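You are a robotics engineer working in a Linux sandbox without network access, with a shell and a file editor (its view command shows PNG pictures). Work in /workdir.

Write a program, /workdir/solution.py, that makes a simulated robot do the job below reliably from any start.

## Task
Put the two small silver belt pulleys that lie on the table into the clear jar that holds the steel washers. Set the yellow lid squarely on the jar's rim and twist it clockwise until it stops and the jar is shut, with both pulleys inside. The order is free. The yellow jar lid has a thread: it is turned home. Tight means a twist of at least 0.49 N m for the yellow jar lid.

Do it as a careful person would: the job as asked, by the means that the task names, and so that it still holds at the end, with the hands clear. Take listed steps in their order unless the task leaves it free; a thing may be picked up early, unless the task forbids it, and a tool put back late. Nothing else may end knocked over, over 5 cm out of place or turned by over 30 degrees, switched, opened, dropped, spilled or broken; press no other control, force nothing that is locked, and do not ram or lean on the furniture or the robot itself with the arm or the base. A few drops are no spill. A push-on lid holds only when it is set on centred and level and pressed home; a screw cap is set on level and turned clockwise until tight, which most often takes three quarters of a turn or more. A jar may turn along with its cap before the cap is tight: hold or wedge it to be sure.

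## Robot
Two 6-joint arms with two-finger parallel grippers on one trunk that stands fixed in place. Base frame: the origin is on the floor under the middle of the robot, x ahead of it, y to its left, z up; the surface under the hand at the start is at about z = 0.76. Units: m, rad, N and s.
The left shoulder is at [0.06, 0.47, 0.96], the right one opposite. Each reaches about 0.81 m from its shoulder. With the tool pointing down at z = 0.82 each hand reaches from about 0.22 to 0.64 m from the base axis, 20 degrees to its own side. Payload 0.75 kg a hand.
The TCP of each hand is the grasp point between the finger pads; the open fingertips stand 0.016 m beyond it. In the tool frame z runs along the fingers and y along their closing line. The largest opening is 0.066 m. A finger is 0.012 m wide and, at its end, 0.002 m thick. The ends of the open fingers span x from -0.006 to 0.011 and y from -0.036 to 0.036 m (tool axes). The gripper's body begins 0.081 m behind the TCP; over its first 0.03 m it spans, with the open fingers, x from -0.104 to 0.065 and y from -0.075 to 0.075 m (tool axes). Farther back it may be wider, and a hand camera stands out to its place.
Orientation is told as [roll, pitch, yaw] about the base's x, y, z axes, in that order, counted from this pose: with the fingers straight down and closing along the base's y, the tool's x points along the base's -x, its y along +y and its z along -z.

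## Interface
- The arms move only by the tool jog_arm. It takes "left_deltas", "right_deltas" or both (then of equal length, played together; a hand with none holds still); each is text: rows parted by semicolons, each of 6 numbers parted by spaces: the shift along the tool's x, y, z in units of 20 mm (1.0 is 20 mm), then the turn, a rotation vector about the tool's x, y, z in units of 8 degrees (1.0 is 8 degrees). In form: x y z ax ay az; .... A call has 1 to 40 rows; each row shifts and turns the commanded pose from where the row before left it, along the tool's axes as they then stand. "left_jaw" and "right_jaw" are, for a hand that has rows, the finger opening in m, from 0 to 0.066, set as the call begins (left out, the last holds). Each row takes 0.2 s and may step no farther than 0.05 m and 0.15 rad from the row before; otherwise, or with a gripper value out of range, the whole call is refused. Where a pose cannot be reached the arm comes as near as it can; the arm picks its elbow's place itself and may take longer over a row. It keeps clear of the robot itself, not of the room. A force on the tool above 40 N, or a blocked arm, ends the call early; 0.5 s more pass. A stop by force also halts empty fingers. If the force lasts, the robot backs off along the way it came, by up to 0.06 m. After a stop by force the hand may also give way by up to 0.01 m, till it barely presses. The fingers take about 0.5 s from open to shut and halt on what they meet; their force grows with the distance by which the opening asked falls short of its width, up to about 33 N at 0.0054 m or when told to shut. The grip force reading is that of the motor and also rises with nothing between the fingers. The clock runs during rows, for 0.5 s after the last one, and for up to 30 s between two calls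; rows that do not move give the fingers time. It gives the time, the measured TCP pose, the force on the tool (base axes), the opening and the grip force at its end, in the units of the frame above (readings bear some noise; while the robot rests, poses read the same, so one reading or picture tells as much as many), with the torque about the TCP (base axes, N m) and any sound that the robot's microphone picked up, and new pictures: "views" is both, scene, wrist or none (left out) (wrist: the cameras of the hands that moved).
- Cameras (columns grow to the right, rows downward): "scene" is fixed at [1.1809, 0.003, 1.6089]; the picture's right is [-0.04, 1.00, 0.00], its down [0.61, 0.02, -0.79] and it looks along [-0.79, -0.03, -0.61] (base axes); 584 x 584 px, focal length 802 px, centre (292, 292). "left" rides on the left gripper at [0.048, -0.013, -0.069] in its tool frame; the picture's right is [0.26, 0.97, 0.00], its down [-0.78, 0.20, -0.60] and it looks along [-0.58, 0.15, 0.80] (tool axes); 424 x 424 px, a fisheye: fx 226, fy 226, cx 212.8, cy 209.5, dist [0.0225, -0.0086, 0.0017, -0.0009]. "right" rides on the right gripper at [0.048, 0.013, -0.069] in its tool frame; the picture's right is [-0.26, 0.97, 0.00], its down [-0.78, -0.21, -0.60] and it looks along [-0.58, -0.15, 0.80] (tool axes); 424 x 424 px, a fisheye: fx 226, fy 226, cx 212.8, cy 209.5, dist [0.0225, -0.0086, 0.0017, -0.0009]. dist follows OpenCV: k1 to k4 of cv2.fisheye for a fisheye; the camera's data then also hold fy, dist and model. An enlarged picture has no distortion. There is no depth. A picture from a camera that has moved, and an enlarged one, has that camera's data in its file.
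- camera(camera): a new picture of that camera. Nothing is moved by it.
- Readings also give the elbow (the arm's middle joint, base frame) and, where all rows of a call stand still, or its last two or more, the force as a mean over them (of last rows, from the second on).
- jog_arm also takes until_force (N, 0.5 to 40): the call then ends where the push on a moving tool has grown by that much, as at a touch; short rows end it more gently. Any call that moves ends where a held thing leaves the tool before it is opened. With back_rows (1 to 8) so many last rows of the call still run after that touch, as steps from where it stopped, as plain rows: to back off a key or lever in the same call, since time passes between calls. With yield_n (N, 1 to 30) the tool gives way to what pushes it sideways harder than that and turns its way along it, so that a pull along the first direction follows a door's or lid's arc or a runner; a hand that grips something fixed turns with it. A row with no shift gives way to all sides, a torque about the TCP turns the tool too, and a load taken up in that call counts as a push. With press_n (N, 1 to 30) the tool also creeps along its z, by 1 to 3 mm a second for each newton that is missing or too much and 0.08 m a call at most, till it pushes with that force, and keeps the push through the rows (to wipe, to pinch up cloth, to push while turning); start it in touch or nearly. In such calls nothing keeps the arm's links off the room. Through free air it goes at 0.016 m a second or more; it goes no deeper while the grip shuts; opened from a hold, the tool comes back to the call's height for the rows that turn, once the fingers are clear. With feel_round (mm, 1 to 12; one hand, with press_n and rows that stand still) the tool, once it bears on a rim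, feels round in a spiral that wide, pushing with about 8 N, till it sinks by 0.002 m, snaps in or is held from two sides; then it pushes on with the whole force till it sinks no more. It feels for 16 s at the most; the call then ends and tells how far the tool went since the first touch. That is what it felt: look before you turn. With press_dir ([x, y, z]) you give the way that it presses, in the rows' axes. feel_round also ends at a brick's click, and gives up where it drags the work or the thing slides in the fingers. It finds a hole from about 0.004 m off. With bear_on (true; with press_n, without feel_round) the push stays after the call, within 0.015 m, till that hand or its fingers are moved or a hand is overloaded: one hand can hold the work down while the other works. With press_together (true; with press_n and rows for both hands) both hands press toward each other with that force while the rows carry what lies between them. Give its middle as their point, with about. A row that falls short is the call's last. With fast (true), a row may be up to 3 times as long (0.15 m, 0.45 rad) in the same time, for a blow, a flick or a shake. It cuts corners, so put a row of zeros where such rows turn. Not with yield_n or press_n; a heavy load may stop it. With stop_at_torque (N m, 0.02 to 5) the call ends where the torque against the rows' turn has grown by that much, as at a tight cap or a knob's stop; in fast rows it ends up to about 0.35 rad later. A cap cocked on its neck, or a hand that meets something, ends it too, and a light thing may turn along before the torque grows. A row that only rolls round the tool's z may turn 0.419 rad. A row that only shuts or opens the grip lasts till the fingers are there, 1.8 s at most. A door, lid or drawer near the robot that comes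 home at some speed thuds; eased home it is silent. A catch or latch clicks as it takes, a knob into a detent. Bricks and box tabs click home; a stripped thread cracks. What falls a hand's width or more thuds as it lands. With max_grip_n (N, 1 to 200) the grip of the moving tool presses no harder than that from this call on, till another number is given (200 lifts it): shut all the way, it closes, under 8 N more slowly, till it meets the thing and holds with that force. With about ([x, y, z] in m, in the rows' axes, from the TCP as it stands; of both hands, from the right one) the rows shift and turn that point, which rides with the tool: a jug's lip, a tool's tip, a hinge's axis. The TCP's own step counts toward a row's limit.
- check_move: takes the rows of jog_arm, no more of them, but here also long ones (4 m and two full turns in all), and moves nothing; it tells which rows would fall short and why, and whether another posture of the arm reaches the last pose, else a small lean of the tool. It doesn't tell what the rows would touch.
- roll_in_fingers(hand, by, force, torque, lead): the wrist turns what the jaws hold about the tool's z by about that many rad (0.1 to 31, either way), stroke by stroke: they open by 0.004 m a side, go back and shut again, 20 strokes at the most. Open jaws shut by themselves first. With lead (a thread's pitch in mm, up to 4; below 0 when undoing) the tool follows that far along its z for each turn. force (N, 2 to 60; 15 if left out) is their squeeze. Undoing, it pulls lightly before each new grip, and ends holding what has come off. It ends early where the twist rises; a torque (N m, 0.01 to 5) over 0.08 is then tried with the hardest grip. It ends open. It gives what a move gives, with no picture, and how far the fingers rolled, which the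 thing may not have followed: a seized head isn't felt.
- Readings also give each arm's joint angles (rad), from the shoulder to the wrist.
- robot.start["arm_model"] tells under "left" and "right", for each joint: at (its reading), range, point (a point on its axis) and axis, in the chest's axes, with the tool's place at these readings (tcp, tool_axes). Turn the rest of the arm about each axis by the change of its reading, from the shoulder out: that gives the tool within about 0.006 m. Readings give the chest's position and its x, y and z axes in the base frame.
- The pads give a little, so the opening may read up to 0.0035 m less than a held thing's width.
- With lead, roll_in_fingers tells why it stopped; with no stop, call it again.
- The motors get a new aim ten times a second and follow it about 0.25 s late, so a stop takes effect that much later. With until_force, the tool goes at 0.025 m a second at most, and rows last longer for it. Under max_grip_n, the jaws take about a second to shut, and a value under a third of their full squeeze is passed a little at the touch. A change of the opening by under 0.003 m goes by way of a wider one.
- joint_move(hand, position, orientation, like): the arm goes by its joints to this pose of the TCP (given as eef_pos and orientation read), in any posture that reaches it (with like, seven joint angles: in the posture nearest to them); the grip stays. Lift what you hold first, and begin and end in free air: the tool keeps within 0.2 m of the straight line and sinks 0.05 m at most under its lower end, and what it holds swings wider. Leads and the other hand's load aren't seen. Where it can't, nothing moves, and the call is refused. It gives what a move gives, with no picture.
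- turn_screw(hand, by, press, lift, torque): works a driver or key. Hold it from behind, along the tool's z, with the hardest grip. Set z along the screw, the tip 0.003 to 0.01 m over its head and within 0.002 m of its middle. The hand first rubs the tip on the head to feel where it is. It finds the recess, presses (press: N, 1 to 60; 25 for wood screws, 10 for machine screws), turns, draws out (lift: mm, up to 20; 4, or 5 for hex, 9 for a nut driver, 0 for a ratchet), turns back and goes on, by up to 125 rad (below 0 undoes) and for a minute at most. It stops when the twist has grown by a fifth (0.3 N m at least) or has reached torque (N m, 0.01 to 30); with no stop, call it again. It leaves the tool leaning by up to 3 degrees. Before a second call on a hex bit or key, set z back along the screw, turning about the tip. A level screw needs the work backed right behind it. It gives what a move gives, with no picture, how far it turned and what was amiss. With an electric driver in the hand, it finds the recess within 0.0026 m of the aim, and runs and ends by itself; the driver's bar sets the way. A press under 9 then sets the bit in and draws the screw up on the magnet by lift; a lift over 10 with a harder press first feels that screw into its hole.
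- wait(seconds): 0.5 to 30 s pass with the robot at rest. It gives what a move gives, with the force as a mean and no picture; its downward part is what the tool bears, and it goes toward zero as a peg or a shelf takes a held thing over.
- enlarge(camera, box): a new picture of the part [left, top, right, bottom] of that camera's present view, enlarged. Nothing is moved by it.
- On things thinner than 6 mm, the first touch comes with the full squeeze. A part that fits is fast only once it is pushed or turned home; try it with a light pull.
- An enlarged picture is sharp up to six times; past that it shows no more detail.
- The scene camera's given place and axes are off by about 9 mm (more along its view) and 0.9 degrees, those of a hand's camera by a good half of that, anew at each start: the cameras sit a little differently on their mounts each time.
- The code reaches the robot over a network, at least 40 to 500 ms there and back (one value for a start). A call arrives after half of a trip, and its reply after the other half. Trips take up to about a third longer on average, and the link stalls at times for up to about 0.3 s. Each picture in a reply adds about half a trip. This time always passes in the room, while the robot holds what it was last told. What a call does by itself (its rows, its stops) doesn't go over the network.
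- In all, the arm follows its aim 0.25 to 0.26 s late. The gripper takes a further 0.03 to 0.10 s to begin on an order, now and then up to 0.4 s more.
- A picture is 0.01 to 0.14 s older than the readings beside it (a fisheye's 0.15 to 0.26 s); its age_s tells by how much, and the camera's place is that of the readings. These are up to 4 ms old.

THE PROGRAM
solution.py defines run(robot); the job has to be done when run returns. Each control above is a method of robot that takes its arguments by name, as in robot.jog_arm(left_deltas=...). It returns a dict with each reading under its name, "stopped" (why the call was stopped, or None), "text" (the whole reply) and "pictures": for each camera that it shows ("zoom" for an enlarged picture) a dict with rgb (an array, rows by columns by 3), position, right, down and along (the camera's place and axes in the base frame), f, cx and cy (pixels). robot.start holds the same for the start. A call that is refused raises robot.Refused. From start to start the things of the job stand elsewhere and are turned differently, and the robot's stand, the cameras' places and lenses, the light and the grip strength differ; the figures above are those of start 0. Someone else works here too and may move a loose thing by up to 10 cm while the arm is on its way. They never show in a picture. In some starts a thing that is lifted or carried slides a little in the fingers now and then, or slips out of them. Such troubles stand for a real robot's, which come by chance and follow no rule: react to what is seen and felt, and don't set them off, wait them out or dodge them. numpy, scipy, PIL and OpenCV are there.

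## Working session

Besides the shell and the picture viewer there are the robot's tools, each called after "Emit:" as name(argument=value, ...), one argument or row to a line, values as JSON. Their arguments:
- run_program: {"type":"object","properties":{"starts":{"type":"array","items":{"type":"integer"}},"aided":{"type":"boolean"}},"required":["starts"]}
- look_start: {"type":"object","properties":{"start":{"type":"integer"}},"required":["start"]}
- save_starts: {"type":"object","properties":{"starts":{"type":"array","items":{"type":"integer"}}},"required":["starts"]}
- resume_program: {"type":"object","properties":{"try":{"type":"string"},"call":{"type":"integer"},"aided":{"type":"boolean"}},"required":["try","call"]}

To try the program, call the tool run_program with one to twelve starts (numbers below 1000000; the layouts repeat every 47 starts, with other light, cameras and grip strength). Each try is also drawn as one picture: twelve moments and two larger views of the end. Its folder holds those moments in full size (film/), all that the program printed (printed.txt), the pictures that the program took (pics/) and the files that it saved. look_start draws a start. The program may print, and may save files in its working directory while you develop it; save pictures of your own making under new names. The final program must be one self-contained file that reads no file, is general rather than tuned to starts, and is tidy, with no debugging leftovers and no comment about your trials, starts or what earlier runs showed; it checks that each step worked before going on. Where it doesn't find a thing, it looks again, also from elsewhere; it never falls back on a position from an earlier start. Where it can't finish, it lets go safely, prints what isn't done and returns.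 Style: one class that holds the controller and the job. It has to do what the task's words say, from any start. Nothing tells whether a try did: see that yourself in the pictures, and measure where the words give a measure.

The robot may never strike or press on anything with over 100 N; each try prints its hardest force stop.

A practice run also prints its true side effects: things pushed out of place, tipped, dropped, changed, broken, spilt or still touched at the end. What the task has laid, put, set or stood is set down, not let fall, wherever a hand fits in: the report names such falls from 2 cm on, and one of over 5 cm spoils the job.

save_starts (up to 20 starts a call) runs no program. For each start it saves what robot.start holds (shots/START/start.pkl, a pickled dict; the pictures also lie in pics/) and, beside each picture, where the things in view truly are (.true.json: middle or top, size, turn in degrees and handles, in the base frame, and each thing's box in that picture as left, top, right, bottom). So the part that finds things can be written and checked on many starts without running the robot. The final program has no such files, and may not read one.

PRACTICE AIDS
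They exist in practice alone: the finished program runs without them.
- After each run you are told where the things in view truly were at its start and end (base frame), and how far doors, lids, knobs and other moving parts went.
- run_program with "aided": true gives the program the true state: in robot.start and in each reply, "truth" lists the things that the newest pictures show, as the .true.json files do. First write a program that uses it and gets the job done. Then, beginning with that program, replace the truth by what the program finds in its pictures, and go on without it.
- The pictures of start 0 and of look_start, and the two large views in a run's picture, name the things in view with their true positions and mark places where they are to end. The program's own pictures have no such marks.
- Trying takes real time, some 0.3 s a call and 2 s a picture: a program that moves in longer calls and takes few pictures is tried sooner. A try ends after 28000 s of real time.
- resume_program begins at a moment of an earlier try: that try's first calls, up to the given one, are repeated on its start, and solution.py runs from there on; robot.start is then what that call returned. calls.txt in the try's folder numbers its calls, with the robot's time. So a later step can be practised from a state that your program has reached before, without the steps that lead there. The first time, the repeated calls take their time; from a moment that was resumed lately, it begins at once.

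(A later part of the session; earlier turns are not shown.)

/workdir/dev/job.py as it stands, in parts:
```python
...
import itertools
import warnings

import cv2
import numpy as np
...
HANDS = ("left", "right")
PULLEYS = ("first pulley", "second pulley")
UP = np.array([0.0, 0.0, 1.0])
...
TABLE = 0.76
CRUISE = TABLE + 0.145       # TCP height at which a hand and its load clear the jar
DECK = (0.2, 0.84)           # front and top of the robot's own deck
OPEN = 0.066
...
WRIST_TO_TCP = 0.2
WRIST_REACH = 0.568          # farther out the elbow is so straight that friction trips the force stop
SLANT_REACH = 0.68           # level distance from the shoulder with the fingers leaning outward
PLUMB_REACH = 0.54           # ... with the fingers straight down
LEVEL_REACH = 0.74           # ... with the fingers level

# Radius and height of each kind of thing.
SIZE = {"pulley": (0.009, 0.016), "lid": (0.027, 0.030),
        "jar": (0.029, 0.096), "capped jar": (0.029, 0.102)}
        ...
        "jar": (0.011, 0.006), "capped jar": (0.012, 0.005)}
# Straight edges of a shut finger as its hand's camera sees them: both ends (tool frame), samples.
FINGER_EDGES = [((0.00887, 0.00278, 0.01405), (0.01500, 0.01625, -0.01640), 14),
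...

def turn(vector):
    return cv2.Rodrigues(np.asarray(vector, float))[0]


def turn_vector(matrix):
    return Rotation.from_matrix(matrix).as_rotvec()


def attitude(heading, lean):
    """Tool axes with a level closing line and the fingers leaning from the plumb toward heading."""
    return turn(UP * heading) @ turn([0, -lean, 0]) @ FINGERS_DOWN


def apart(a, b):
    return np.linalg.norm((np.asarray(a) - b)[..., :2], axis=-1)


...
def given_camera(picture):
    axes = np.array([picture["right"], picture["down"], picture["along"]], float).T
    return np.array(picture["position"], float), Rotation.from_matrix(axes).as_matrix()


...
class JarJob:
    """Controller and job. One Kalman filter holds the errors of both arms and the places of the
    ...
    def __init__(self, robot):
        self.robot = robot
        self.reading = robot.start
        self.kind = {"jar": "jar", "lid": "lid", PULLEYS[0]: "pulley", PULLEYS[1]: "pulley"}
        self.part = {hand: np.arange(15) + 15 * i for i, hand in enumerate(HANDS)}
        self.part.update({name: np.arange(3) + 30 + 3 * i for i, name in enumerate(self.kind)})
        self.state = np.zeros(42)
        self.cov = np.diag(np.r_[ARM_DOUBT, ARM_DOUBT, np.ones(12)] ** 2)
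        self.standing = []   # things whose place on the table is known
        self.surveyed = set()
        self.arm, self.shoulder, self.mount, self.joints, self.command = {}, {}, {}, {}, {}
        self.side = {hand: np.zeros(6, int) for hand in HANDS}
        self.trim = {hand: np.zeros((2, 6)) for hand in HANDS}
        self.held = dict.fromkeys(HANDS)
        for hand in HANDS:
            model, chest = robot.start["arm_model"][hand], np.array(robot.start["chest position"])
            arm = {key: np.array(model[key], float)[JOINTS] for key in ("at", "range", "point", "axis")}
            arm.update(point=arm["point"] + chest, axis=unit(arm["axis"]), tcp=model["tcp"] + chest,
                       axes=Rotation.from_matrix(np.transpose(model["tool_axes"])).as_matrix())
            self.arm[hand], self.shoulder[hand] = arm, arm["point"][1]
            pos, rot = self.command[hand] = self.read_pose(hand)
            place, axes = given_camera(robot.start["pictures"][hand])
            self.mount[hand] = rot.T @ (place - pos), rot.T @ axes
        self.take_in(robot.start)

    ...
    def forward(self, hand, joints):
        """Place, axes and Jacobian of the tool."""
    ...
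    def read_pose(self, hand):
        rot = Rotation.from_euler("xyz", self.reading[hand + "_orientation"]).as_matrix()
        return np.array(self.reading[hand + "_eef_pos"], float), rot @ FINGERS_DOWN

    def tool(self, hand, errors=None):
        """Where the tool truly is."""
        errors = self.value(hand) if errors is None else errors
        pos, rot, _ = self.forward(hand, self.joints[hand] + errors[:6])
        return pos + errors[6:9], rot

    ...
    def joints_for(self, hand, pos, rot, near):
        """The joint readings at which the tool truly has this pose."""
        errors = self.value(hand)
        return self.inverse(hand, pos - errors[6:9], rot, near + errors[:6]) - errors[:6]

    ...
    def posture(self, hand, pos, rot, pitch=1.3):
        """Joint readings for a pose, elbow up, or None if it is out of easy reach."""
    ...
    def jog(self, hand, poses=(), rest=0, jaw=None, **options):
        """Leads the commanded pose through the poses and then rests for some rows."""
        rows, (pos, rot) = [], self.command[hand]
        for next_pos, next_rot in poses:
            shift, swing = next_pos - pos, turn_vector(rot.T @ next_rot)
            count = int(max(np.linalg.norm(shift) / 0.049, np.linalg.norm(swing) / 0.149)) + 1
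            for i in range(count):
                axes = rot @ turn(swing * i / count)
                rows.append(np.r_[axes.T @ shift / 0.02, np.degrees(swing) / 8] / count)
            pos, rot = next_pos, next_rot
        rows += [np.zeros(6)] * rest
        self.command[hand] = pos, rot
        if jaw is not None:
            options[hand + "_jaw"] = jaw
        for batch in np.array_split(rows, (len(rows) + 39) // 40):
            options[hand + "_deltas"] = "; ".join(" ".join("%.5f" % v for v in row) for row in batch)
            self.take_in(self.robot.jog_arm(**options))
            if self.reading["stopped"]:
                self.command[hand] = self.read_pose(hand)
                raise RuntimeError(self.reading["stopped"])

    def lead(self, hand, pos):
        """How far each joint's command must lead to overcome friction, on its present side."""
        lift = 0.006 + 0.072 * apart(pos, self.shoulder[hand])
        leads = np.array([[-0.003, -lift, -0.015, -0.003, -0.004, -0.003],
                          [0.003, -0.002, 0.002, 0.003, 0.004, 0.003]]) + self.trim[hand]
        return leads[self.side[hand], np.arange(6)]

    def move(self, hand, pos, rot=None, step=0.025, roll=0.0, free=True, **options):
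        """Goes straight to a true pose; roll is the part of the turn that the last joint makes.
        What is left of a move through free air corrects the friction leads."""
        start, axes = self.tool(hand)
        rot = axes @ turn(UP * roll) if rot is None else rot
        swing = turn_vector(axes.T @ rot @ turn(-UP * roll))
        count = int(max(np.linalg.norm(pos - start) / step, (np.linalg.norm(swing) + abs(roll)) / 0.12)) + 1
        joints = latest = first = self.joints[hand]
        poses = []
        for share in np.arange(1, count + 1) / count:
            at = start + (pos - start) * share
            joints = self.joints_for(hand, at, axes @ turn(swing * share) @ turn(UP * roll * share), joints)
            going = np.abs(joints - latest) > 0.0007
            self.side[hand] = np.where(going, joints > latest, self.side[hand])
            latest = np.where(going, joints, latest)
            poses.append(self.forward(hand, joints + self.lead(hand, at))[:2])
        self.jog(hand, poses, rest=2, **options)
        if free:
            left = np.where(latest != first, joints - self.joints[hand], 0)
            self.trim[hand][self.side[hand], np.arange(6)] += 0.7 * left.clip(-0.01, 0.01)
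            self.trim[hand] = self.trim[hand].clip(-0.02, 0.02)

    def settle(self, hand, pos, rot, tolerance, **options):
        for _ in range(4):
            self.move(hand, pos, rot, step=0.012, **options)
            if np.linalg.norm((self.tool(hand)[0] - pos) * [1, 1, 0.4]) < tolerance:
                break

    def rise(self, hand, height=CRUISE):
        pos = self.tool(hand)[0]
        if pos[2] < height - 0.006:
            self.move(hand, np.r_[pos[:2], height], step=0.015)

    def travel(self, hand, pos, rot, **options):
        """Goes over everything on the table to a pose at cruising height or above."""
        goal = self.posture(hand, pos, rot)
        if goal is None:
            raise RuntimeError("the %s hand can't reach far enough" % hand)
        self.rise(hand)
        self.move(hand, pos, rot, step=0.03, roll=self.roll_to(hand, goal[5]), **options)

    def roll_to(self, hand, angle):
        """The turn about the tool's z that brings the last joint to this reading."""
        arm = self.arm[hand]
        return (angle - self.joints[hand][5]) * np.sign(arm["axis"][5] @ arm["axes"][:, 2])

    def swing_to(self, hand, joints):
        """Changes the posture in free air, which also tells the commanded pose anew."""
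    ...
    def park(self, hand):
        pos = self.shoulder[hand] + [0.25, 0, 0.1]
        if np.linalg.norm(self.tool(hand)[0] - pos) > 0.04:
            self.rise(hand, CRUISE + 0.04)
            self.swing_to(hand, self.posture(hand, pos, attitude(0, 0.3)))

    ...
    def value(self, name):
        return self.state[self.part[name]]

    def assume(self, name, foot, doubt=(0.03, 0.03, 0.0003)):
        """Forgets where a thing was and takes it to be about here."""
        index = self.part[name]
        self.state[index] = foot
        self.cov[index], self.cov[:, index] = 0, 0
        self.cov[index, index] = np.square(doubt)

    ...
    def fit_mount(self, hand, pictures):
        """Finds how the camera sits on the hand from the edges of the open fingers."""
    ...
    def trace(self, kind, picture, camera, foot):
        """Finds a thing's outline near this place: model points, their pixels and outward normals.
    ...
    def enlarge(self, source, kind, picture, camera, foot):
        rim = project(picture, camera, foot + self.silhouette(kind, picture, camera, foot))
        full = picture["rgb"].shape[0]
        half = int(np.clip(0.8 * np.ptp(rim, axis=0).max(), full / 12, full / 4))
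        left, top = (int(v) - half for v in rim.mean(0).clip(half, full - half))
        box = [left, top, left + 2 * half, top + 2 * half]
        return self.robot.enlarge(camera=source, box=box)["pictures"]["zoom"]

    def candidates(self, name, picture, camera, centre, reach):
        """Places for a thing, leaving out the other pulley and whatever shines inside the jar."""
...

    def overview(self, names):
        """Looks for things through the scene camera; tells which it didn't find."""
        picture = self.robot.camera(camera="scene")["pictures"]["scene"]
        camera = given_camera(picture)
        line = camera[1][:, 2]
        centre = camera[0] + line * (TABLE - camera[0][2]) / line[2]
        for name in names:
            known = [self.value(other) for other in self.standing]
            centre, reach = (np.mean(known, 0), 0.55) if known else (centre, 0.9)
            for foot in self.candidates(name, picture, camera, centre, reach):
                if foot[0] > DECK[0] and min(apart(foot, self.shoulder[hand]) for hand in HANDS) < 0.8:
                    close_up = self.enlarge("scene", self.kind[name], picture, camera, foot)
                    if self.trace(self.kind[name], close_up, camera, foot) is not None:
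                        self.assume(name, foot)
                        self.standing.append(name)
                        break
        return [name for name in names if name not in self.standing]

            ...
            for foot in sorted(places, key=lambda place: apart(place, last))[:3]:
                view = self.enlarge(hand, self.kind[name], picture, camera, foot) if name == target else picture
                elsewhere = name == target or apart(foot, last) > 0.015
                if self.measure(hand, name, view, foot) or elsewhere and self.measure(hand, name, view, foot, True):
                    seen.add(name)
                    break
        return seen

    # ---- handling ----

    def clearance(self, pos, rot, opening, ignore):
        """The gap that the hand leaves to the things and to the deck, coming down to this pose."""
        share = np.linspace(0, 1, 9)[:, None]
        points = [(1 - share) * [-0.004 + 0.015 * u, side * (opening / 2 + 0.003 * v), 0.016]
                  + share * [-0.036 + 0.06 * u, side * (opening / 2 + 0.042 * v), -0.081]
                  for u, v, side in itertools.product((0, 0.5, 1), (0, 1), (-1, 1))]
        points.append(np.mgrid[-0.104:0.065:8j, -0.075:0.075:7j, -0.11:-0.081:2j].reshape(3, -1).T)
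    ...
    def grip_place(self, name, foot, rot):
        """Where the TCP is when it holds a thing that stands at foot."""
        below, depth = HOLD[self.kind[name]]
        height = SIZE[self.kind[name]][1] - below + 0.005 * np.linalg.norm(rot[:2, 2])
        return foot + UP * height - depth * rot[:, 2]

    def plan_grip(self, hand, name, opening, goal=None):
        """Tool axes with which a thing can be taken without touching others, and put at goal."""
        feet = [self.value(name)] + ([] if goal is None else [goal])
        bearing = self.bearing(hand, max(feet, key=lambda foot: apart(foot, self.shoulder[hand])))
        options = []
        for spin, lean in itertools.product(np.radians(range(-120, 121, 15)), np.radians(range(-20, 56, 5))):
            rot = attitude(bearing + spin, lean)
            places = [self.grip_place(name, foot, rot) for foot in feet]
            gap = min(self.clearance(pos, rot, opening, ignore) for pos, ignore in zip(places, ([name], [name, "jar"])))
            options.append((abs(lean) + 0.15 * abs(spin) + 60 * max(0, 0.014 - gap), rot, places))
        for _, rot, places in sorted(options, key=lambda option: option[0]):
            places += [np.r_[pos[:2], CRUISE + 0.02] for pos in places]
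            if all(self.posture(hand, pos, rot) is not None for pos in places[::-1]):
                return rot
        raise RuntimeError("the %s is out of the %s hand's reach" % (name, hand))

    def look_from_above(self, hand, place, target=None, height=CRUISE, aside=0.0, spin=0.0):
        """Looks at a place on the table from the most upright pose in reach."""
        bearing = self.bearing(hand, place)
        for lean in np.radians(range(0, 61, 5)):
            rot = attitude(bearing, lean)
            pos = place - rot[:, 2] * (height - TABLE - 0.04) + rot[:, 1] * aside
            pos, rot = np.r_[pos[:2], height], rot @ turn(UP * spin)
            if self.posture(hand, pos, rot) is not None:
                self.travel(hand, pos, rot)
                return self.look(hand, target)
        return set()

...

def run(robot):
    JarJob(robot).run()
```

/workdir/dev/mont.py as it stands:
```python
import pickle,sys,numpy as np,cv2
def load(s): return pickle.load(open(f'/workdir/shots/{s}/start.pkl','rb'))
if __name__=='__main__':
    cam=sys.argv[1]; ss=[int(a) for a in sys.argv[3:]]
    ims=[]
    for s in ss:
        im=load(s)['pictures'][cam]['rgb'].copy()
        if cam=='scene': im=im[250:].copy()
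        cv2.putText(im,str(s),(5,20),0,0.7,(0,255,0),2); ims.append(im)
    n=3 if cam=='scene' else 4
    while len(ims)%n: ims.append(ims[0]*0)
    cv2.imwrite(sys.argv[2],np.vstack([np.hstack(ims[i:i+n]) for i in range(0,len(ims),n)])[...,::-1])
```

View /workdir/dev/m.png

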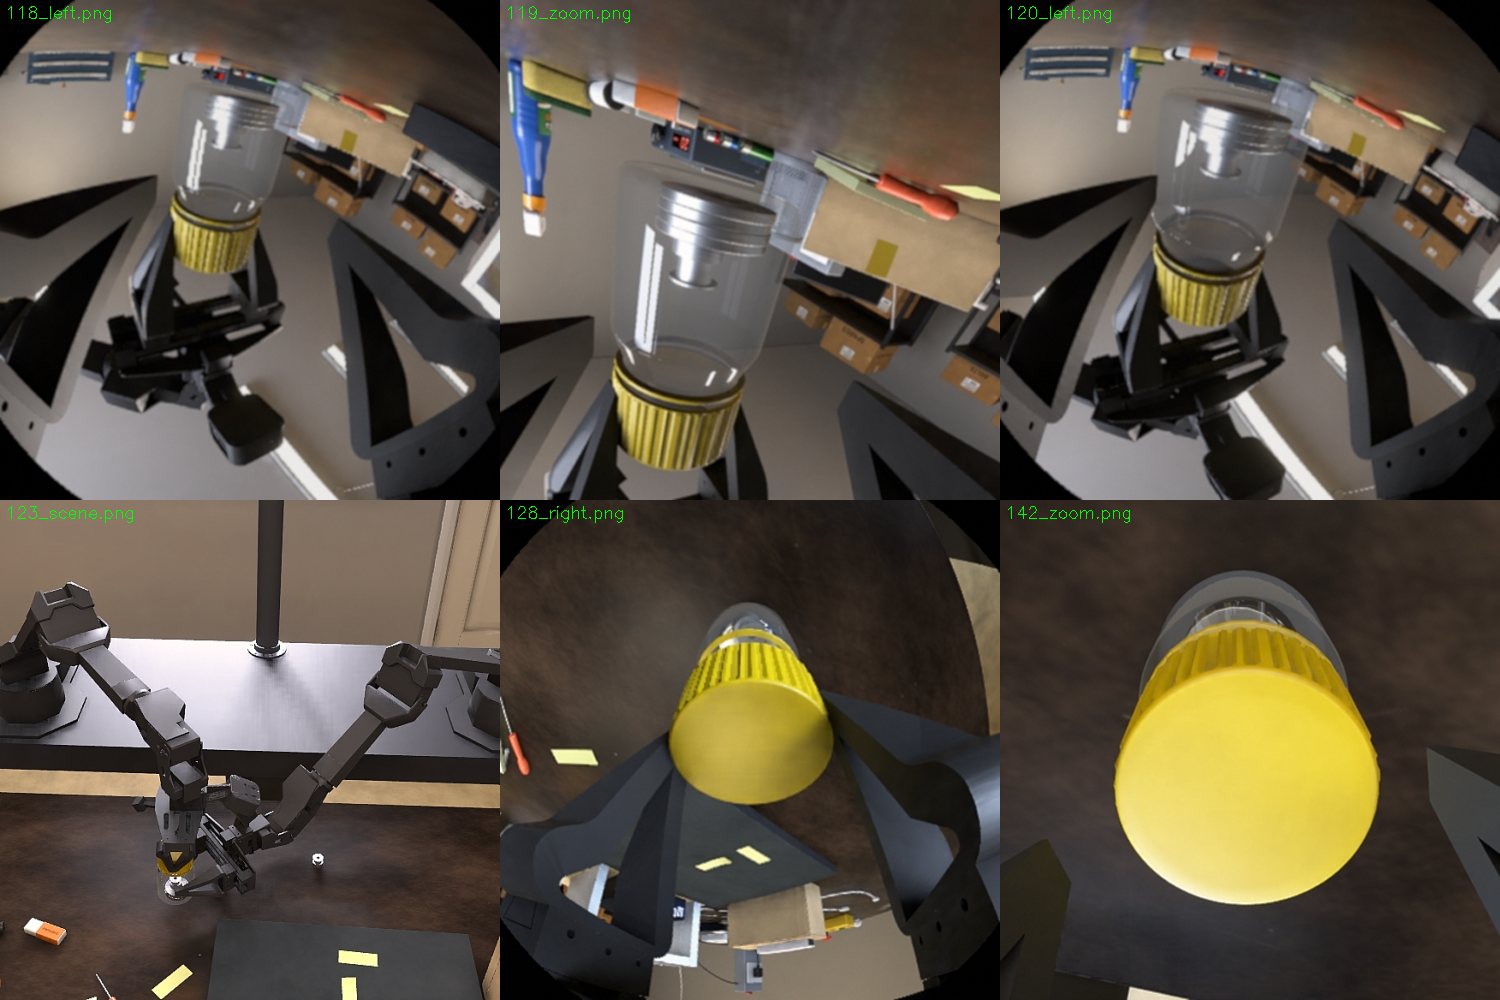

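```bash
cd /workdir/dev && cp job.py job_v1.py && cat > ed1.py <<'E'
s=open('job.py').read()
def rep(a,b,cnt=1):
    global s
    assert s.count(a)==cnt,(a,s.count(a)); s=s.replace(a,b)
def between(a,b,new):
    global s
    i=s.index(a); k=s.index(b,i); s=s[:i]+new+s[k:]
rep('''LEVEL_REACH = 0.74           # ... with the fingers level
''','''MEETING = np.array([0.43, 0.12, TABLE + 0.052])  # where the left hand offers the jar to the right one
THREAD = 4.55                # how far the lid turns on the jar from seated to tight
TIGHT = 0.72                 # N m as read: well above the 0.49 asked, for friction shows in the reading
''')
rep('''SLANT_REACH = 0.68 ''','''SLANT_REACH = 0.67 ''')
rep('''        self.standing = []   # things whose place on the table is known
        self.surveyed = set()
''','''        self.standing = {}   # things whose place is known, and whether a hand's camera has seen them there
        self.surveyed = set()
        self.done = set()
        self.home = None     # where the jar stood before a hand took it
        self.twist = 0.0     # how far the lid has been turned since it was seated
''')
rep('''        self.trim = {hand: np.zeros((2, 6)) for hand in HANDS}
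''','')
rep('''        self.command[hand] = pos, rot
        if jaw is not None:''','''        if jaw is not None:''')
between('''                raise RuntimeError(self.reading["stopped"])

    def lead''','    def rise(','''                raise RuntimeError(self.reading["stopped"])
        self.command[hand] = pos, rot

    def lead(self, hand, pos):
        """How far each joint's command must lead to overcome friction, on its present side."""
        lift = 0.006 + 0.072 * apart(pos, self.shoulder[hand])
        leads = np.array([[-0.003, -lift, -0.015, -0.003, -0.004, -0.003],
                          [0.003, -0.002, 0.002, 0.003, 0.004, 0.003]])
        return leads[self.side[hand], np.arange(6)]

    def move(self, hand, pos, rot=None, step=0.025, roll=0.0, **options):
        """Goes straight to a true pose; roll is the part of the turn that the last joint makes."""
        start, axes = self.tool(hand)
        rot = axes if rot is None else rot
        swing = turn_vector(axes.T @ rot @ turn(-UP * roll))
        count = int(max(np.linalg.norm(pos - start) / step, (np.linalg.norm(swing) + abs(roll)) / 0.12)) + 1
        joints = latest = self.joints[hand]
        poses = []
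        for share in np.arange(1, count + 1) / count:
            at = start + (pos - start) * share
            joints = self.joints_for(hand, at, axes @ turn(swing * share) @ turn(UP * roll * share), joints)
            going = np.abs(joints - latest) > 0.0007
            self.side[hand] = np.where(going, joints > latest, self.side[hand])
            latest = np.where(going, joints, latest)
            poses.append(self.forward(hand, joints + self.lead(hand, at))[:2])
        self.jog(hand, poses, rest=1, **options)

    def nudge(self, hand, toward=None, down=0.0, roll=0.0):
        """A small step down and round the tool's z, and sideways to the plumb line through toward.
        The wrist makes that correction, since its joints have the least friction."""
        pos, rot = self.command[hand]
        miss = np.zeros(3) if toward is None else (toward - self.tool(hand)[0]).clip(-0.003, 0.003) * [1, 1, 0]
        swung = turn(np.cross(rot[:, 2], miss) / WRIST_TO_TCP) @ rot
        self.jog(hand, [(pos + WRIST_TO_TCP * (swung - rot)[:, 2] - down * UP, swung @ turn(UP * roll))])

    def lower(self, hand, pos):
        """Creeps down to pos, or until something bears the hand; tells how far above pos it ends."""
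        lags = []
        for _ in range(30):
            at = self.tool(hand)[0]
            lags.append(at[2] - self.command[hand][0][2])
            if lags[-1] - min(lags[-3:]) > 0.0048:
                self.nudge(hand, down=min(lags[-4:]) - lags[-1])
                break
            if at[2] - pos[2] < 0.0008 and apart(at, pos) < 0.001:
                break
            self.nudge(hand, pos, np.clip(at[2] - pos[2], 0, 0.004))
        return at[2] - pos[2]

''')
rep('''    def travel(self, hand, pos, rot, **options):
        """Goes over everything on the table to a pose at cruising height or above."""
        goal = self.posture(hand, pos, rot)
        if goal is None:
            raise RuntimeError("the %s hand can't reach far enough" % hand)
        self.rise(hand)
        self.move(hand, pos, rot, step=0.03, roll=self.roll_to(hand, goal[5]), **options)

    def roll_to(self, hand, angle):
        """The turn about the tool's z that brings the last joint to this reading."""
        arm = self.arm[hand]
        return (angle - self.joints[hand][5]) * np.sign(arm["axis"][5] @ arm["axes"][:, 2])
''','''    def travel(self, hand, pos, rot, **options):
        """Rises to the height of pos, or to cruising height, and then goes over to that pose."""
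        self.rise(hand, min(pos[2], CRUISE))
        self.move(hand, pos, rot, roll=self.roll_to(hand, pos, rot), **options)

    def roll_to(self, hand, pos, rot):
        """The turn about the tool's z that the last joint makes on the way to a pose."""
        arm, goal = self.arm[hand], self.posture(hand, pos, rot)
        if goal is None:
            raise RuntimeError("the %s hand can't reach far enough" % hand)
        return (goal[5] - self.joints[hand][5]) * np.sign(arm["axis"][5] @ arm["axes"][:, 2])
''')
between('    def overview(','    # ---- handling','''    def overview(self):
        """Looks through the scene camera for the things whose place isn't known."""
        picture = self.robot.camera(camera="scene")["pictures"]["scene"]
        camera = given_camera(picture)
        line = camera[1][:, 2]
        centre = camera[0] + line * (TABLE - camera[0][2]) / line[2]
        for name in [name for name in self.kind if name not in self.standing and name not in self.done]:
            known = [self.value(other) for other in self.standing]
            centre, reach = (np.mean(known, 0), 0.55) if known else (centre, 0.9)
            for foot in self.candidates(name, picture, camera, centre, reach):
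                if foot[0] > DECK[0] and self.distance(self.nearest_hand(foot), foot) < 0.8:
                    close_up = self.enlarge("scene", self.kind[name], picture, camera, foot)
                    if self.trace(self.kind[name], close_up, camera, foot) is not None:
                        self.assume(name, foot)
                        self.standing[name] = False
                        break

    def look(self, hand, target):
        """Measures all things that a hand's camera shows, the target closely; tells if it saw that."""
        picture = self.robot.camera(camera=hand)["pictures"][hand]
        index = self.part[hand][:9]
        self.cov[index, index] += np.square([0.0002] * 3 + [0.001] * 3 + [0.0002] * 3)
        for name in sorted({target, *self.standing}, key=lambda n: (n in PULLEYS, n not in self.standing, n != target)):
            camera, last = self.camera(hand), self.value(name)
            if name != target and apart(last, camera[0]) > 1.3 * (camera[0][2] - TABLE):
                continue
            places = self.candidates(name, picture, camera, last, 0.14)
            for foot in sorted(places, key=lambda place: apart(place, last))[:5]:
                view = self.enlarge(hand, self.kind[name], picture, camera, foot) if name == target else picture
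                elsewhere = name == target or apart(foot, last) > 0.015
                if self.measure(hand, name, view, foot) or elsewhere and self.measure(hand, name, view, foot, True):
                    self.standing[name] = True
                    break
            else:
                if name == target:
                    self.standing.pop(name, None)
        return target in self.standing

    def look_from_above(self, hand, name, height=CRUISE, aside=0.0, spin=0.0):
        """Looks for a thing where it is taken to be, from the most upright pose in reach."""
        place = self.value(name)
        for lean in np.radians(range(0, 61, 5)):
            rot = attitude(self.bearing(hand, place), lean)
            pos = place - rot[:, 2] * (height - TABLE - 0.04) + rot[:, 1] * aside
            pos, rot = np.r_[pos[:2], height], rot @ turn(UP * spin)
            if self.posture(hand, pos, rot) is not None:
                self.park(self.other(hand))
                self.travel(hand, pos, rot)
                return self.look(hand, name)
        return False

    def guesses(self, name):
        """Where to look for a thing: where it was, where the scene camera sees it, then all around."""
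        last = self.value(name)
        if last.any():
            yield last
        for hand in HANDS:
            self.park(hand)
        self.overview()
        if name in self.standing:
            yield self.value(name)
        known = [last] if last.any() else [self.value(other) for other in self.standing]
        places = [np.array([x, y, TABLE]) for x in (0.3, 0.44, 0.58) for y in np.linspace(-0.84, 0.84, 13)]
        if known:
            places = sorted(places, key=lambda place: apart(place, np.mean(known, 0)))[:12]
        yield from sorted(places, key=lambda place: self.nearest_hand(place) != self.nearest_hand(places[0]))

    def locate(self, name):
        """Tells where a thing stands, after finding it with a hand's camera if need be."""
        if self.standing.get(name):
            return self.value(name)
        for place in self.guesses(name):
            hand = self.nearest_hand(place)
            self.assume(name, np.r_[place[:2], TABLE])
            if self.look_from_above(hand, name, CRUISE + 0.06):
                self.survey(hand, name)
                return self.value(name)
        raise RuntimeError("the %s is nowhere to be seen" % name)

    def survey(self, hand, name):
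        """At a hand's first use, learns its errors from several views of a thing."""
        if hand not in self.surveyed:
            for height, aside, spin in ((0.09, 0, 0), (0.03, 0.04, 0.9), (0.01, -0.04, -0.9)):
                if self.look_from_above(hand, name, CRUISE + height, aside, spin) and spin:
                    self.surveyed.add(hand)

    def inspect(self, hand, name):
        if not self.look_from_above(hand, name, CRUISE + 0.02):
            raise RuntimeError("lost sight of the " + name)

    def require_sight(self, hand, name, shift):
        """Looks at a thing closely; it must be there, within shift of where it was."""
        last = self.value(name) - self.tool(hand)[0]
        if not self.look(hand, name):
            raise RuntimeError("lost sight of the " + name)
        if apart(self.value(name) - self.tool(hand)[0], last) > shift:
            raise RuntimeError("the %s has moved" % name)

''')
rep('''self.kind = {"jar": "jar", "lid": "lid", ''','''self.kind = {"lid": "lid", "jar": "jar", ''')
between('''    def look_from_above(self, hand, place, target=None''','def run(robot):','''    def free_spot(self, name, hands, reach):
        """The nearest place for a thing within reach of these hands, with a clear way there.
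        Only the area between the places where things were seen is known to be bare table."""
        foot, shares = self.value(name), np.linspace(0, 1, 25)[:, None]
        corners = [self.value(other) for other in self.kind if self.standing.get(other) or other in self.done]
        ends = np.vstack([a + shares * (b - a) for a, b in itertools.combinations(corners, 2)])
        spots = np.vstack([foot + shares * (end - foot) for end in ends])
        good = np.all([apart(spots, self.shoulder[hand]) < reach for hand in hands], 0)
        for other in set(self.standing) - {name}:
            gaps = apart(foot + shares[:, None] * (spots - foot), self.value(other))
            good &= (gaps[-1] > 0.08) & (gaps.min(0) > min(0.07, gaps[0, 0] - 0.001))
        return min(spots[good], key=lambda spot: apart(spot, foot), default=None)

    @staticmethod
    def other(hand):
        return HANDS[hand == HANDS[0]]

    def distance(self, hand, *places):
        return apart(places, self.shoulder[hand]).max()

    def nearest_hand(self, *places):
        return min(HANDS, key=lambda hand: self.distance(hand, *places))

    def grips(self, hand, kind):
        return -0.009 < self.reading[hand + "_opening"] - 2 * SIZE[kind][0] < 0.004

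    def require_grip(self, hand, kind):
        if not self.grips(hand, kind):
            raise RuntimeError("the %s hand has no grip on the %s" % (hand, kind))

    def take(self, hand, name, rot):
        """Comes down on a thing, looking once more on the way, and grips it."""
        pos = self.grip_place(name, self.value(name), rot)
        self.travel(hand, np.r_[pos[:2], CRUISE], rot, jaw=OPENING[self.kind[name]])
        self.move(hand, pos + 0.034 * UP, rot)
        self.require_sight(hand, name, 0.005)
        if self.lower(hand, self.grip_place(name, self.value(name), rot)) > 0.004:
            raise RuntimeError("the fingers can't get down round the " + name)
        pos, rot = self.tool(hand)
        foot = self.value(name)
        self.held[hand] = Hold(name, rot.T @ (foot - pos) * [1, 0, 1], rot, foot)
        del self.standing[name]
        self.jog(hand, rest=5, jaw=0.0)
        self.require_grip(hand, self.kind[name])

    def fetch(self, hand, name, goal=None):
        self.survey(hand, name)
        self.inspect(hand, name)
        self.take(hand, name, self.plan_grip(hand, name, goal))

    def check_hold(self, hand):
        """Measures how the lid sits in the fingers, for it may have slid."""
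        hold, (pos, rot) = self.held[hand], self.tool(hand)
        self.require_grip(hand, "lid")
        self.assume(hold.name, pos + rot @ hold.offset, [0.004] * 3)
        if self.measure(hand, hold.name, self.robot.camera(camera=hand)["pictures"][hand], self.value(hold.name)):
            pos, rot = self.tool(hand)
            self.held[hand] = hold._replace(offset=rot.T @ (self.value(hold.name) - pos))
            return True
        return False

    def let_go(self, hand, opening):
        self.jog(hand, rest=5, jaw=opening)
        self.held[hand] = None

    def set_down(self, hand, foot, rot, height):
        """Carries the held thing to a place at this height above the table, and stands it there."""
        hold = self.held[hand]
        pos = foot - rot @ hold.offset
        if self.tool(hand)[0][2] > pos[2] + 0.004 or apart(self.tool(hand)[0], pos) > 0.01:
            self.travel(hand, pos + height * UP, rot, step=0.015)
            self.move(hand, pos + 0.011 * UP, rot, step=0.012)
            self.require_grip(hand, self.kind[hold.name])
            if self.lower(hand, pos - 0.02 * UP) < 0.004:
                raise RuntimeError("nothing bears the " + hold.name)
        if hold.name == "jar":
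            self.twist -= turn_vector(self.tool(hand)[1] @ hold.rot.T)[2]
        self.let_go(hand, OPENING[self.kind[hold.name]])
        self.assume(hold.name, foot)
        self.standing[hold.name] = False
        self.rise(hand)

    def shift(self, name, spot):
        if spot is None:
            raise RuntimeError("there is no free place for the %s within reach" % name)
        hand = self.nearest_hand(self.value(name), spot)
        self.fetch(hand, name, spot)
        self.set_down(hand, spot, self.held[hand].rot, 0.018 if name == "jar" else 0.12)
        self.inspect(hand, name)

    def carrier(self, name):
        """The hand that can bring a thing to the jar; the other one passes it over if need be."""
        jar, foot = self.locate("jar"), self.locate(name)
        hand = self.nearest_hand(jar, foot)
        if self.distance(hand, jar, foot) > SLANT_REACH and self.nearest_hand(jar) != self.nearest_hand(foot):
            spot = self.free_spot(name, HANDS, SLANT_REACH - 0.02)
            if spot is not None:
                self.shift(name, spot)
        return self.nearest_hand(jar, self.value(name))

    def recover(self):
        """Puts back whatever the hands still hold, and takes them out of the way."""
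        for hand, hold in self.held.items():
            if hold:
                self.jog(hand, rest=3)
                if self.grips(hand, self.kind[hold.name]):
                    self.set_down(hand, hold.origin, hold.rot, 0.05 if hold.name == "jar" else 0.12)
                else:
                    self.assume(hold.name, np.r_[self.tool(hand)[0][:2], TABLE])
                    self.let_go(hand, 0.02)
        for hand in HANDS:
            self.park(hand)

    # ---- the job ----

    def prepare(self):
        for hand in HANDS:
            self.park(hand)
            self.fit_mount(hand, [self.robot.start["pictures"][hand], self.robot.camera(camera=hand)["pictures"][hand]])
        self.overview()

    def stow(self, name):
        """Takes a pulley into the jar's neck, as deep as the fingers fit, and lets go of it there."""
        hand = self.carrier(name)
        self.fetch(hand, name)
        self.inspect(hand, "jar")
        middle = self.held[hand].offset + self.held[hand].rot.T @ UP * 0.008
        for lean in np.radians(range(0, 61, 5)):
            rot = attitude(self.bearing(hand, self.value("jar")), lean)
            offset = UP * (0.091 + 0.016 * lean ** 2) + 0.005 * rot[:, 2] * [1, 1, 0] - rot @ middle
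            if self.posture(hand, self.value("jar") + offset + 0.055 * UP, rot) is not None:
                break
        self.travel(hand, self.value("jar") + offset + 0.05 * UP, rot)
        self.move(hand, self.value("jar") + offset + 0.024 * UP, rot)
        self.require_sight(hand, "jar", 0.006)
        if self.lower(hand, self.value("jar") + offset) > 0.006:
            raise RuntimeError("the %s doesn't enter the jar" % name)
        self.require_grip(hand, "pulley")
        self.let_go(hand, self.reading[hand + "_opening"] + 0.007)
        self.done.add(name)
        self.rise(hand)

    def bring_near(self):
        """Stands the jar where a hand can turn its lid from straight above."""
        foot = self.locate("jar")
        if self.distance(self.nearest_hand(foot), foot) > PLUMB_REACH:
            spots = [self.free_spot("jar", [hand], PLUMB_REACH - 0.012) for hand in HANDS]
            self.home = foot if self.home is None else self.home
            self.shift("jar", min((s for s in spots if s is not None), key=lambda s: apart(s, foot), default=None))

    def cap(self):
        """Sets the lid on the jar's neck; it must slide down to the thread."""
        self.locate("lid")
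        self.bring_near()
        hand = self.carrier("lid")
        self.fetch(hand, "lid", self.value("jar") + SEAT * UP)
        rot = self.held[hand].rot
        self.travel(hand, np.r_[(self.value("jar") - 0.04 * rot[:, 0])[:2], CRUISE], rot)
        self.require_sight(hand, "jar", 0.02)
        self.move(hand, np.r_[(self.value("jar") - rot @ self.held[hand].offset)[:2], CRUISE], rot)
        if not self.check_hold(hand):
            raise RuntimeError("the lid sits askew in the fingers")
        seat = self.value("jar") + SEAT * UP - rot @ self.held[hand].offset
        self.move(hand, seat + 0.037 * UP, rot)
        if abs(self.lower(hand, seat - 0.012 * UP) - 0.012) > 0.006:
            raise RuntimeError("the lid doesn't sit squarely on the jar")
        self.let_go(hand, OPEN)
        self.kind["jar"], self.twist = "capped jar", 0.0
        self.done.add("lid")
        self.assume("jar", self.value("jar"), (0.005, 0.005, 0.002))
        self.rise(hand)

    def thread(self, hand):
        """Runs the lid down its thread under a light push, until the jar turns along."""
        foot = self.held[hand].origin
        self.nudge(hand, foot, down=0.008)
        for _ in range(14):
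            self.nudge(hand, foot, down=0.0002, roll=0.35)
        self.nudge(hand, down=-0.008)
        self.require_grip(hand, "lid")

    def offer(self, hand):
        """Lifts the jar by its lid to where the other hand can come at it level; tells that hand's axes."""
        foot = MEETING * [1, np.sign(self.shoulder[hand][1]), 1]
        bearing = self.bearing(self.other(hand), foot)
        pos = foot + UP * self.held[hand].offset[2]
        rots = [attitude(bearing + spin, 0) for spin in (0, np.pi)]
        self.travel(hand, pos, min(rots, key=lambda rot: self.roll_to(hand, pos, rot)), step=0.015)
        self.require_grip(hand, "lid")
        self.assume("jar", foot, [0.01] * 3)
        return attitude(bearing, np.pi / 2)

    def hold_jar(self, holder, level):
        def place(back):
            return self.value("jar") + 0.036 * UP - back * level[:, 2]

        self.swing_to(holder, self.posture(holder, place(0.11) + 0.06 * UP, level, pitch=-0.8))
        for back in (0.075, 0.05):
            self.move(holder, place(back), level, step=0.015, jaw=OPEN)
            self.require_sight(holder, "jar", 0.05)
        self.move(holder, place(0), level, step=0.008)
        self.jog(holder, rest=5, jaw=0.0)
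        self.require_grip(holder, "jar")

    def tighten(self, hand, holder):
        """Turns the lid in small steps until both hands feel that it is tight."""
        twists, turned = [0.0], 0.0
        while np.mean(twists[-2:]) < TIGHT:
            step = 0.07 if twists[-1] < 0.3 else 0.025
            turned += step
            if turned > 2.5:
                raise RuntimeError("the lid doesn't get tight")
            self.nudge(hand, roll=step)
            twists.append((self.reading[hand + "_wrist_torque"][2] - self.reading[holder + "_wrist_torque"][2]) / 2)
        self.nudge(hand, roll=-0.06)

    def screw(self):
        foot = self.locate("jar")
        hand = self.nearest_hand(foot)
        holder = self.other(hand)
        self.survey(hand, "jar")
        self.inspect(hand, "jar")
        self.take(hand, "jar", attitude(self.bearing(hand, self.value("jar")), 0) @ turn(-UP * 2.8))
        self.home = self.held[hand].origin if self.home is None else self.home
        self.thread(hand)
        level = self.offer(hand)
        try:
            self.hold_jar(holder, level)
            self.tighten(hand, holder)
            self.done.add("thread")
        finally:
            self.standing.pop("jar", None)
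            self.jog(holder, rest=5, jaw=OPEN)
            self.move(holder, self.tool(holder)[0] - 0.08 * level[:, 2] + 0.005 * UP, step=0.01)
            self.park(holder)
        self.check_hold(hand)
        hold = self.held[hand]
        self.set_down(hand, hold.origin, turn(UP * (self.twist - THREAD)) @ hold.rot, 0.05)

    def put_back(self):
        if apart(self.locate("jar"), self.home) > 0.015:
            self.shift("jar", self.home)

    def run(self):
        steps = {PULLEYS[0]: (lambda: self.stow(PULLEYS[0]), "the first pulley isn't in the jar"),
                 PULLEYS[1]: (lambda: self.stow(PULLEYS[1]), "the second pulley isn't in the jar"),
                 "lid": (self.cap, "the lid isn't on the jar"),
                 "thread": (self.screw, "the lid isn't tight"),
                 "home": (self.put_back, "the jar may not be in its place")}
        self.prepare()
        failures = dict.fromkeys(steps, 0)
        while len(self.done) < len(steps) and max(failures.values()) < 5:
            step = next(step for step in steps if step not in self.done)
            try:
                steps[step][0]()
                self.done.add(step)
            except (RuntimeError, self.robot.Refused) as trouble:
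                print("Trouble:", trouble)
                failures[step] += 1
                self.recover()
        self.recover()
        left = [lack for step, (_, lack) in steps.items() if step not in self.done]
        print("Not done: " + "; ".join(left) if left else "Done: both pulleys are in the jar and its lid is tight.")


''')
rep('''    def plan_grip(self, hand, name, opening, goal=None):''','''    def plan_grip(self, hand, name, goal=None):''')
rep('''        options = []
        for spin''','''        opening, options = OPENING[self.kind[name]], []
        for spin''')
rep('''# Straight edges of a shut''','''OPENING = {"pulley": 0.04, "lid": OPEN, "jar": OPEN, "capped jar": OPEN}
# Straight edges of a shut''')
rep('''THREAD = 4.55 ''','''SEAT = 0.072                 # height of the seated lid's lower edge above the jar's foot
THREAD = 4.55 ''')
rep('''import warnings
''','''import warnings
from collections import namedtuple
''')
rep('''

def turn(vector):''','''
# A thing in a hand: its foot in the tool frame, and the tool's axes and its foot when it was taken.
Hold = namedtuple("Hold", "name offset rot origin")


def turn(vector):''')
open('job.py','w').write(s)
E
python3 ed1.py && cat > wrap.py <<'E'


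import pickle, traceback
np.set_printoptions(precision=4, suppress=True, linewidth=250)
LOGF = open('trace.txt', 'w')
def note(*a): print(*a, file=LOGF, flush=True)
class Proxy:
    def __init__(s, robot):
        s.r = robot; s.start = robot.start; s.Refused = robot.Refused; s.log = [('start', {}, s.strip(robot.start))]; s.j = None
    def strip(s, o):
        o = dict(o); o['pictures'] = {c: dict(p, rgb=cv2.imencode('.png', p['rgb'])[1]) for c, p in o.get('pictures', {}).items()}; return o
    def __getattr__(s, n):
        def f(**k):
            o = getattr(s.r, n)(**k); e = s.strip(o); j = s.j
            if n == 'camera': e['snap'] = pickle.dumps({a: v for a, v in j.__dict__.items() if a not in ('robot', 'reading')})
            s.log.append((n, k, e))
            t = [l for l in o['text'].split('\n') if not l.startswith(('time', 'left_', 'right_', 'chest')) and 'joints allow' not in l]
            if t and n not in ('camera', 'enlarge'): note('   ##', len(s.log) - 1, t)
            return o
        return f
class Traced(JarJob):
    def tag(s): return '%3d %5.1f' % (len(s.robot.log) - 1, s.reading['time'])
    def tr(s, names=('yellow jar lid', 'washer jar', 'belt pulley'), cam='scene'):
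        if s.robot.start.get('truth'):
            o = s.robot.camera(camera=cam)
            note('      TRUTH', *['%s %s y%d t%d |' % (t['name'].split()[-1], t['centre'], t['yaw'], t['tilt']) for t in sorted(o['truth'], key=lambda t: t['name']) if t['name'] in names])
    def st(s, h):
        r = s.reading; p, R = s.tool(h)
        return '%s z%s F%s T%s o%.4f' % (p, np.round(np.degrees(R[:2, 2]), 1), r[h + '_wrist_force'], r[h + '_wrist_torque'], r[h + '_opening'])
    def move(s, hand, pos, rot=None, **k):
        try: return JarJob.move(s, hand, pos, rot, **k)
        finally: note(s.tag(), '   mv', hand[0], 'err', np.round((s.tool(hand)[0] - pos) * 1000, 1), s.st(hand))
    def nudge(s, hand, toward=None, *a, **k):
        try: return JarJob.nudge(s, hand, toward, *a, **k)
        finally: note(s.tag(), '   nd', hand[0], '' if toward is None else np.round((s.tool(hand)[0] - toward) * 1000, 1), 'lag %.1f' % (1000 * (s.read_pose(hand)[0][2] - s.command[hand][0][2])), s.st(hand), s.reading[s.other(hand) + '_wrist_torque'][2])
    def measure(s, hand, name, picture, foot, moved=False):
        b = s.value(name) - s.tool(hand)[0]; ok = JarJob.measure(s, hand, name, picture, foot, moved)
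        note(s.tag(), '   see', hand[0], name, 'fish' if 'model' in picture else 'zoom', 'MOVED' * moved, ok, s.value(name) if ok else foot, 'rel', np.round((s.value(name) - s.tool(hand)[0] - b) * 1000, 1)); return ok
def traced(n):
    def f(s, *a, **k):
        note(s.tag(), '>', n, *[x for x in a if isinstance(x, (str, float, list)) and len(str(x)) < 80 or isinstance(x, np.ndarray) and x.ndim == 1])
        if n in TRUTH_BEFORE: s.tr()
        try: r = getattr(JarJob, n)(s, *a, **k)
        except Exception as e: note(s.tag(), '!!', n, repr(e)); raise
        if n == 'plan_grip': note('      plan z', r[:, 2], 'x', r[:, 0])
        if n == 'overview': note('      found', {x: s.value(x) for x in s.standing})
        if n == 'survey': note('      errors', np.round(s.value(a[0]) * 1000))
        if n in ('take', 'let_go', 'hold_jar'): note('      ', s.st(a[0]))
        if n in ('lower', 'check_hold', 'free_spot'): note('      =', n, r)
        if n in TRUTH_AFTER: s.tr()
        return r
    return f
TRUTH_AFTER = ('take', 'let_go', 'thread', 'offer', 'tighten')
TRUTH_BEFORE = ('recover',)
for n in 'stow cap fetch take let_go survey overview locate plan_grip thread tighten hold_jar shift recover set_down screw lower offer check_hold free_spot put_back'.split():
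    if hasattr(JarJob, n): setattr(Traced, n, traced(n))
def run(robot):
    p = Proxy(robot); j = p.j = Traced(p)
    try:
        j.run(); extra(j)
    except Exception:
        note(traceback.format_exc()); print(traceback.format_exc()[-400:])
    finally: pickle.dump(p.log, open('log.pkl', 'wb'))
def extra(j): pass
E
cat > t_geo.py <<'E'
import numpy as np
from job import *
from mont import load
np.set_printoptions(precision=3,suppress=True,linewidth=200)
class F:
    def __init__(s,d): s.start=d
j=JarJob(F(load(0)))
for hand in HANDS:
    g=j.other(hand); foot=MEETING*[1,np.sign(j.shoulder[hand][1]),1]; b=j.bearing(g,foot); L=attitude(b,np.pi/2)
    print([j.posture(hand,foot+UP*.095,attitude(b+s,0)) for s in (0,np.pi)])
    q=[j.posture(g,foot+UP*(.036+u)-k*L[:,2],L,pitch=-.8) for k,u in((.11,.06),(.075,0),(0,0),(.08,.1))]; print(q)
    qp=j.posture(g,j.shoulder[g]+[.25,0,.1],attitude(0,.3))
    for qq in (q[0],q[3]): print([ (round(float(apart(p,foot)),2),round(float(p[2]),2)) for p in [j.forward(g,qp+(qq-qp)*t)[0] for t in np.linspace(0,1,9)]])
E
python3 t_geo.py; cat job.py wrap.py > ../solution.py
```

```text
[array([0.758, 0.595, 1.205, 0.001, 1.341, 1.767]), array([ 0.758,  0.595,  1.206, -0.001,  1.341, -1.374])]
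[array([ 1.01 ,  0.648,  1.939,  0.   , -1.015, -0.001]), array([ 1.01 ,  0.876,  1.731,  0.   , -1.035, -0.001]), array([ 1.01 ,  1.029,  1.343,  0.   , -0.8  , -0.001]), array([ 1.01 ,  0.6  ,  1.821,  0.   , -0.85 , -0.001])]
[(0.6, 1.06), (0.55, 1.05), (0.49, 1.03), (0.43, 1.01), (0.36, 0.99), (0.28, 0.97), (0.21, 0.95), (0.14, 0.93), (0.11, 0.91)]
[(0.6, 1.06), (0.55, 1.05), (0.49, 1.04), (0.43, 1.03), (0.35, 1.02), (0.28, 1.0), (0.2, 0.99), (0.12, 0.97), (0.08, 0.95)]
[array([0.757, 0.593, 1.207, 0.001, 1.34 , 1.767]), array([ 0.757,  0.593,  1.208, -0.001,  1.341, -1.374])]
[array([ 1.011,  0.649,  1.937,  0.   , -1.014, -0.001]), array([ 1.011,  0.877,  1.728,  0.   , -1.034, -0.001]), array([ 1.011,  1.03 ,  1.34 ,  0.   , -0.799, -0.001]), array([ 1.011,  0.602,  1.819,  0.   , -0.849, -0.001])]
[(0.6, 1.06), (0.55, 1.05), (0.49, 1.03), (0.43, 1.01), (0.36, 0.99), (0.28, 0.97), (0.21, 0.95), (0.14, 0.93), (0.11, 0.91)]
[(0.6, 1.06), (0.55, 1.05), (0.49, 1.04), (0.43, 1.03), (0.35, 1.02), (0.28, 1.0), (0.2, 0.99), (0.12, 0.97), (0.08, 0.95)]
```

```bash
cd /workdir/dev && sed -i 's/- 0.08 \* level\[:, 2\] + 0.005 \* UP/- 0.13 * level[:, 2] + 0.015 * UP/' job.py && cat job.py wrap.py > ../solution.py
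```

```text
(no output)
```

Emit:
run_program(
  starts=[2,3],
  aided=true,
)

```text
start 2: the program ran to its end; ended at 57 s after 39 calls; force stops 0; side effects: pulley is still touched; picture: runs/017_start2/film.png
truly, at the start (base frame, m): belt pulley middle [0.341, 0.1, 0.768], turned -154.0 degrees; washer jar middle [0.466, 0.022, 0.808], turned 50.0 degrees; belt pulley middle [0.399, 0.12, 0.768], turned 87.0 degrees; yellow jar lid middle [0.41, -0.07, 0.775], turned -90.0 degrees; steel washer middle [0.467, 0.023, 0.774], turned 110.0 degrees; steel washer middle [0.466, 0.022, 0.771], turned 90.0 degrees; steel washer middle [0.467, 0.023, 0.768], turned 70.0 degrees; steel washer middle [0.466, 0.022, 0.765], turned 50.0 degrees; eraser middle [0.55, -0.22, 0.766], turned -110.0 degrees; yellow sticky flag middle [0.624, -0.018, 0.76], turned 138.0 degrees; small screwdriver middle [0.663, -0.094, 0.767], turned -53.0 degrees
truly, at the end (base frame, m): belt pulley middle [0.341, 0.1, 0.768], turned -154.0 degrees; washer jar middle [0.466, 0.022, 0.808], turned 50.0 degrees; belt pulley middle [0.398, 0.12, 0.768], turned 88.0 degrees; steel washer middle [0.467, 0.023, 0.774], turned 110.0 degrees; steel washer middle [0.467, 0.023, 0.768], turned 70.0 degrees; steel washer middle [0.466, 0.022, 0.771], turned 90.0 degrees; steel washer middle [0.466, 0.022, 0.765], turned 50.0 degrees; yellow jar lid middle [0.41, -0.07, 0.775], turned -90.0 degrees; yellow sticky flag middle [0.585, 0.248, 0.777], turned 85.0 degrees; yellow sticky flag middle [0.624, -0.018, 0.76], turned 138.0 degrees; yellow sticky flag middle [0.649, 0.231, 0.779], turned 178.0 degrees; black board middle [0.684, 0.224, 0.768], turned -92.0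 degrees; small screwdriver middle [0.663, -0.094, 0.767], turned -53.0 degrees; eraser middle [0.55, -0.22, 0.766], turned -110.0 degrees; sponge middle [0.57, -0.52, 0.776]; driver bit middle [0.729, -0.098, 0.763], turned -88.0 degrees
truly, parts that move: cardboard box lid turns from 0 (shut) to 150 (open) degrees: -0 at the start, -0 to -0 on the way, -0 at the end
robot.camera(camera=cam)
  File "solution.py", line 953, in f
    if n == 'camera': e['snap'] = pickle.dumps({a: v for a, v in j.__dict__.items() if a not in ('robot', 'reading')})
                                  ~~~~~~~~~~~~^^^^^^^^^^^^^^^^^^^^^^^^^^^^^^^^^^^^^^^^^^^^^^^^^^^^^^^^^^^^^^^^^^^^^^^^
_pickle.PicklingError: Can't pickle <class '<run_path>.Hold'>: import of module '<run_path>' failed

start 3: the program ran to its end; ended at 40 s after 38 calls; force stops 0; side effects: pulley is still touched; picture: runs/017_start3/film.png
truly, at the start (base frame, m): belt pulley middle [0.431, 0.699, 0.768], turned -162.0 degrees; washer jar middle [0.502, 0.44, 0.808], turned 19.0 degrees; belt pulley middle [0.537, 0.624, 0.768], turned -55.0 degrees; steel washer middle [0.503, 0.44, 0.774], turned 79.0 degrees; yellow jar lid middle [0.622, 0.523, 0.775], turned -45.0 degrees
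truly, at the end (base frame, m): belt pulley middle [0.431, 0.699, 0.768], turned -162.0 degrees; washer jar middle [0.502, 0.44, 0.808], turned 19.0 degrees; belt pulley middle [0.537, 0.624, 0.768], turned -55.0 degrees; yellow jar lid middle [0.622, 0.523, 0.775], turned -45.0 degrees; steel washer middle [0.503, 0.44, 0.774], turned 79.0 degrees; yellow sticky flag middle [0.736, 0.711, 0.76], turned -177.0 degrees; yellow sticky flag middle [0.521, 0.872, 0.777], turned 130.0 degrees; yellow sticky flag middle [0.578, 0.906, 0.779], turned -137.0 degrees; small screwdriver middle [0.818, 0.685, 0.767], turned -8.0 degrees; black board middle [0.608, 0.925, 0.768], turned -47.0 degrees; eraser middle [0.827, 0.516, 0.766], turned -65.0 degrees; driver bit middle [0.868, 0.729, 0.763], turned -43.0 degrees; sticky note pad middle [0.883, 0.686, 0.769], turned -25.0 degrees; yellow pencil middle [0.911, 0.734, 0.764], turned -47.0 degrees; marker pen middle [0.926, 0.431, 0.769], turned -33.0 degrees
robot.camera(camera=cam)
  File "solution.py", line 953, in f
    if n == 'camera': e['snap'] = pickle.dumps({a: v for a, v in j.__dict__.items() if a not in ('robot', 'reading')})
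                                  ~~~~~~~~~~~~^^^^^^^^^^^^^^^^^^^^^^^^^^^^^^^^^^^^^^^^^^^^^^^^^^^^^^^^^^^^^^^^^^^^^^^^
_pickle.PicklingError: Can't pickle <class '<run_path>.Hold'>: import of module '<run_path>' failed
```

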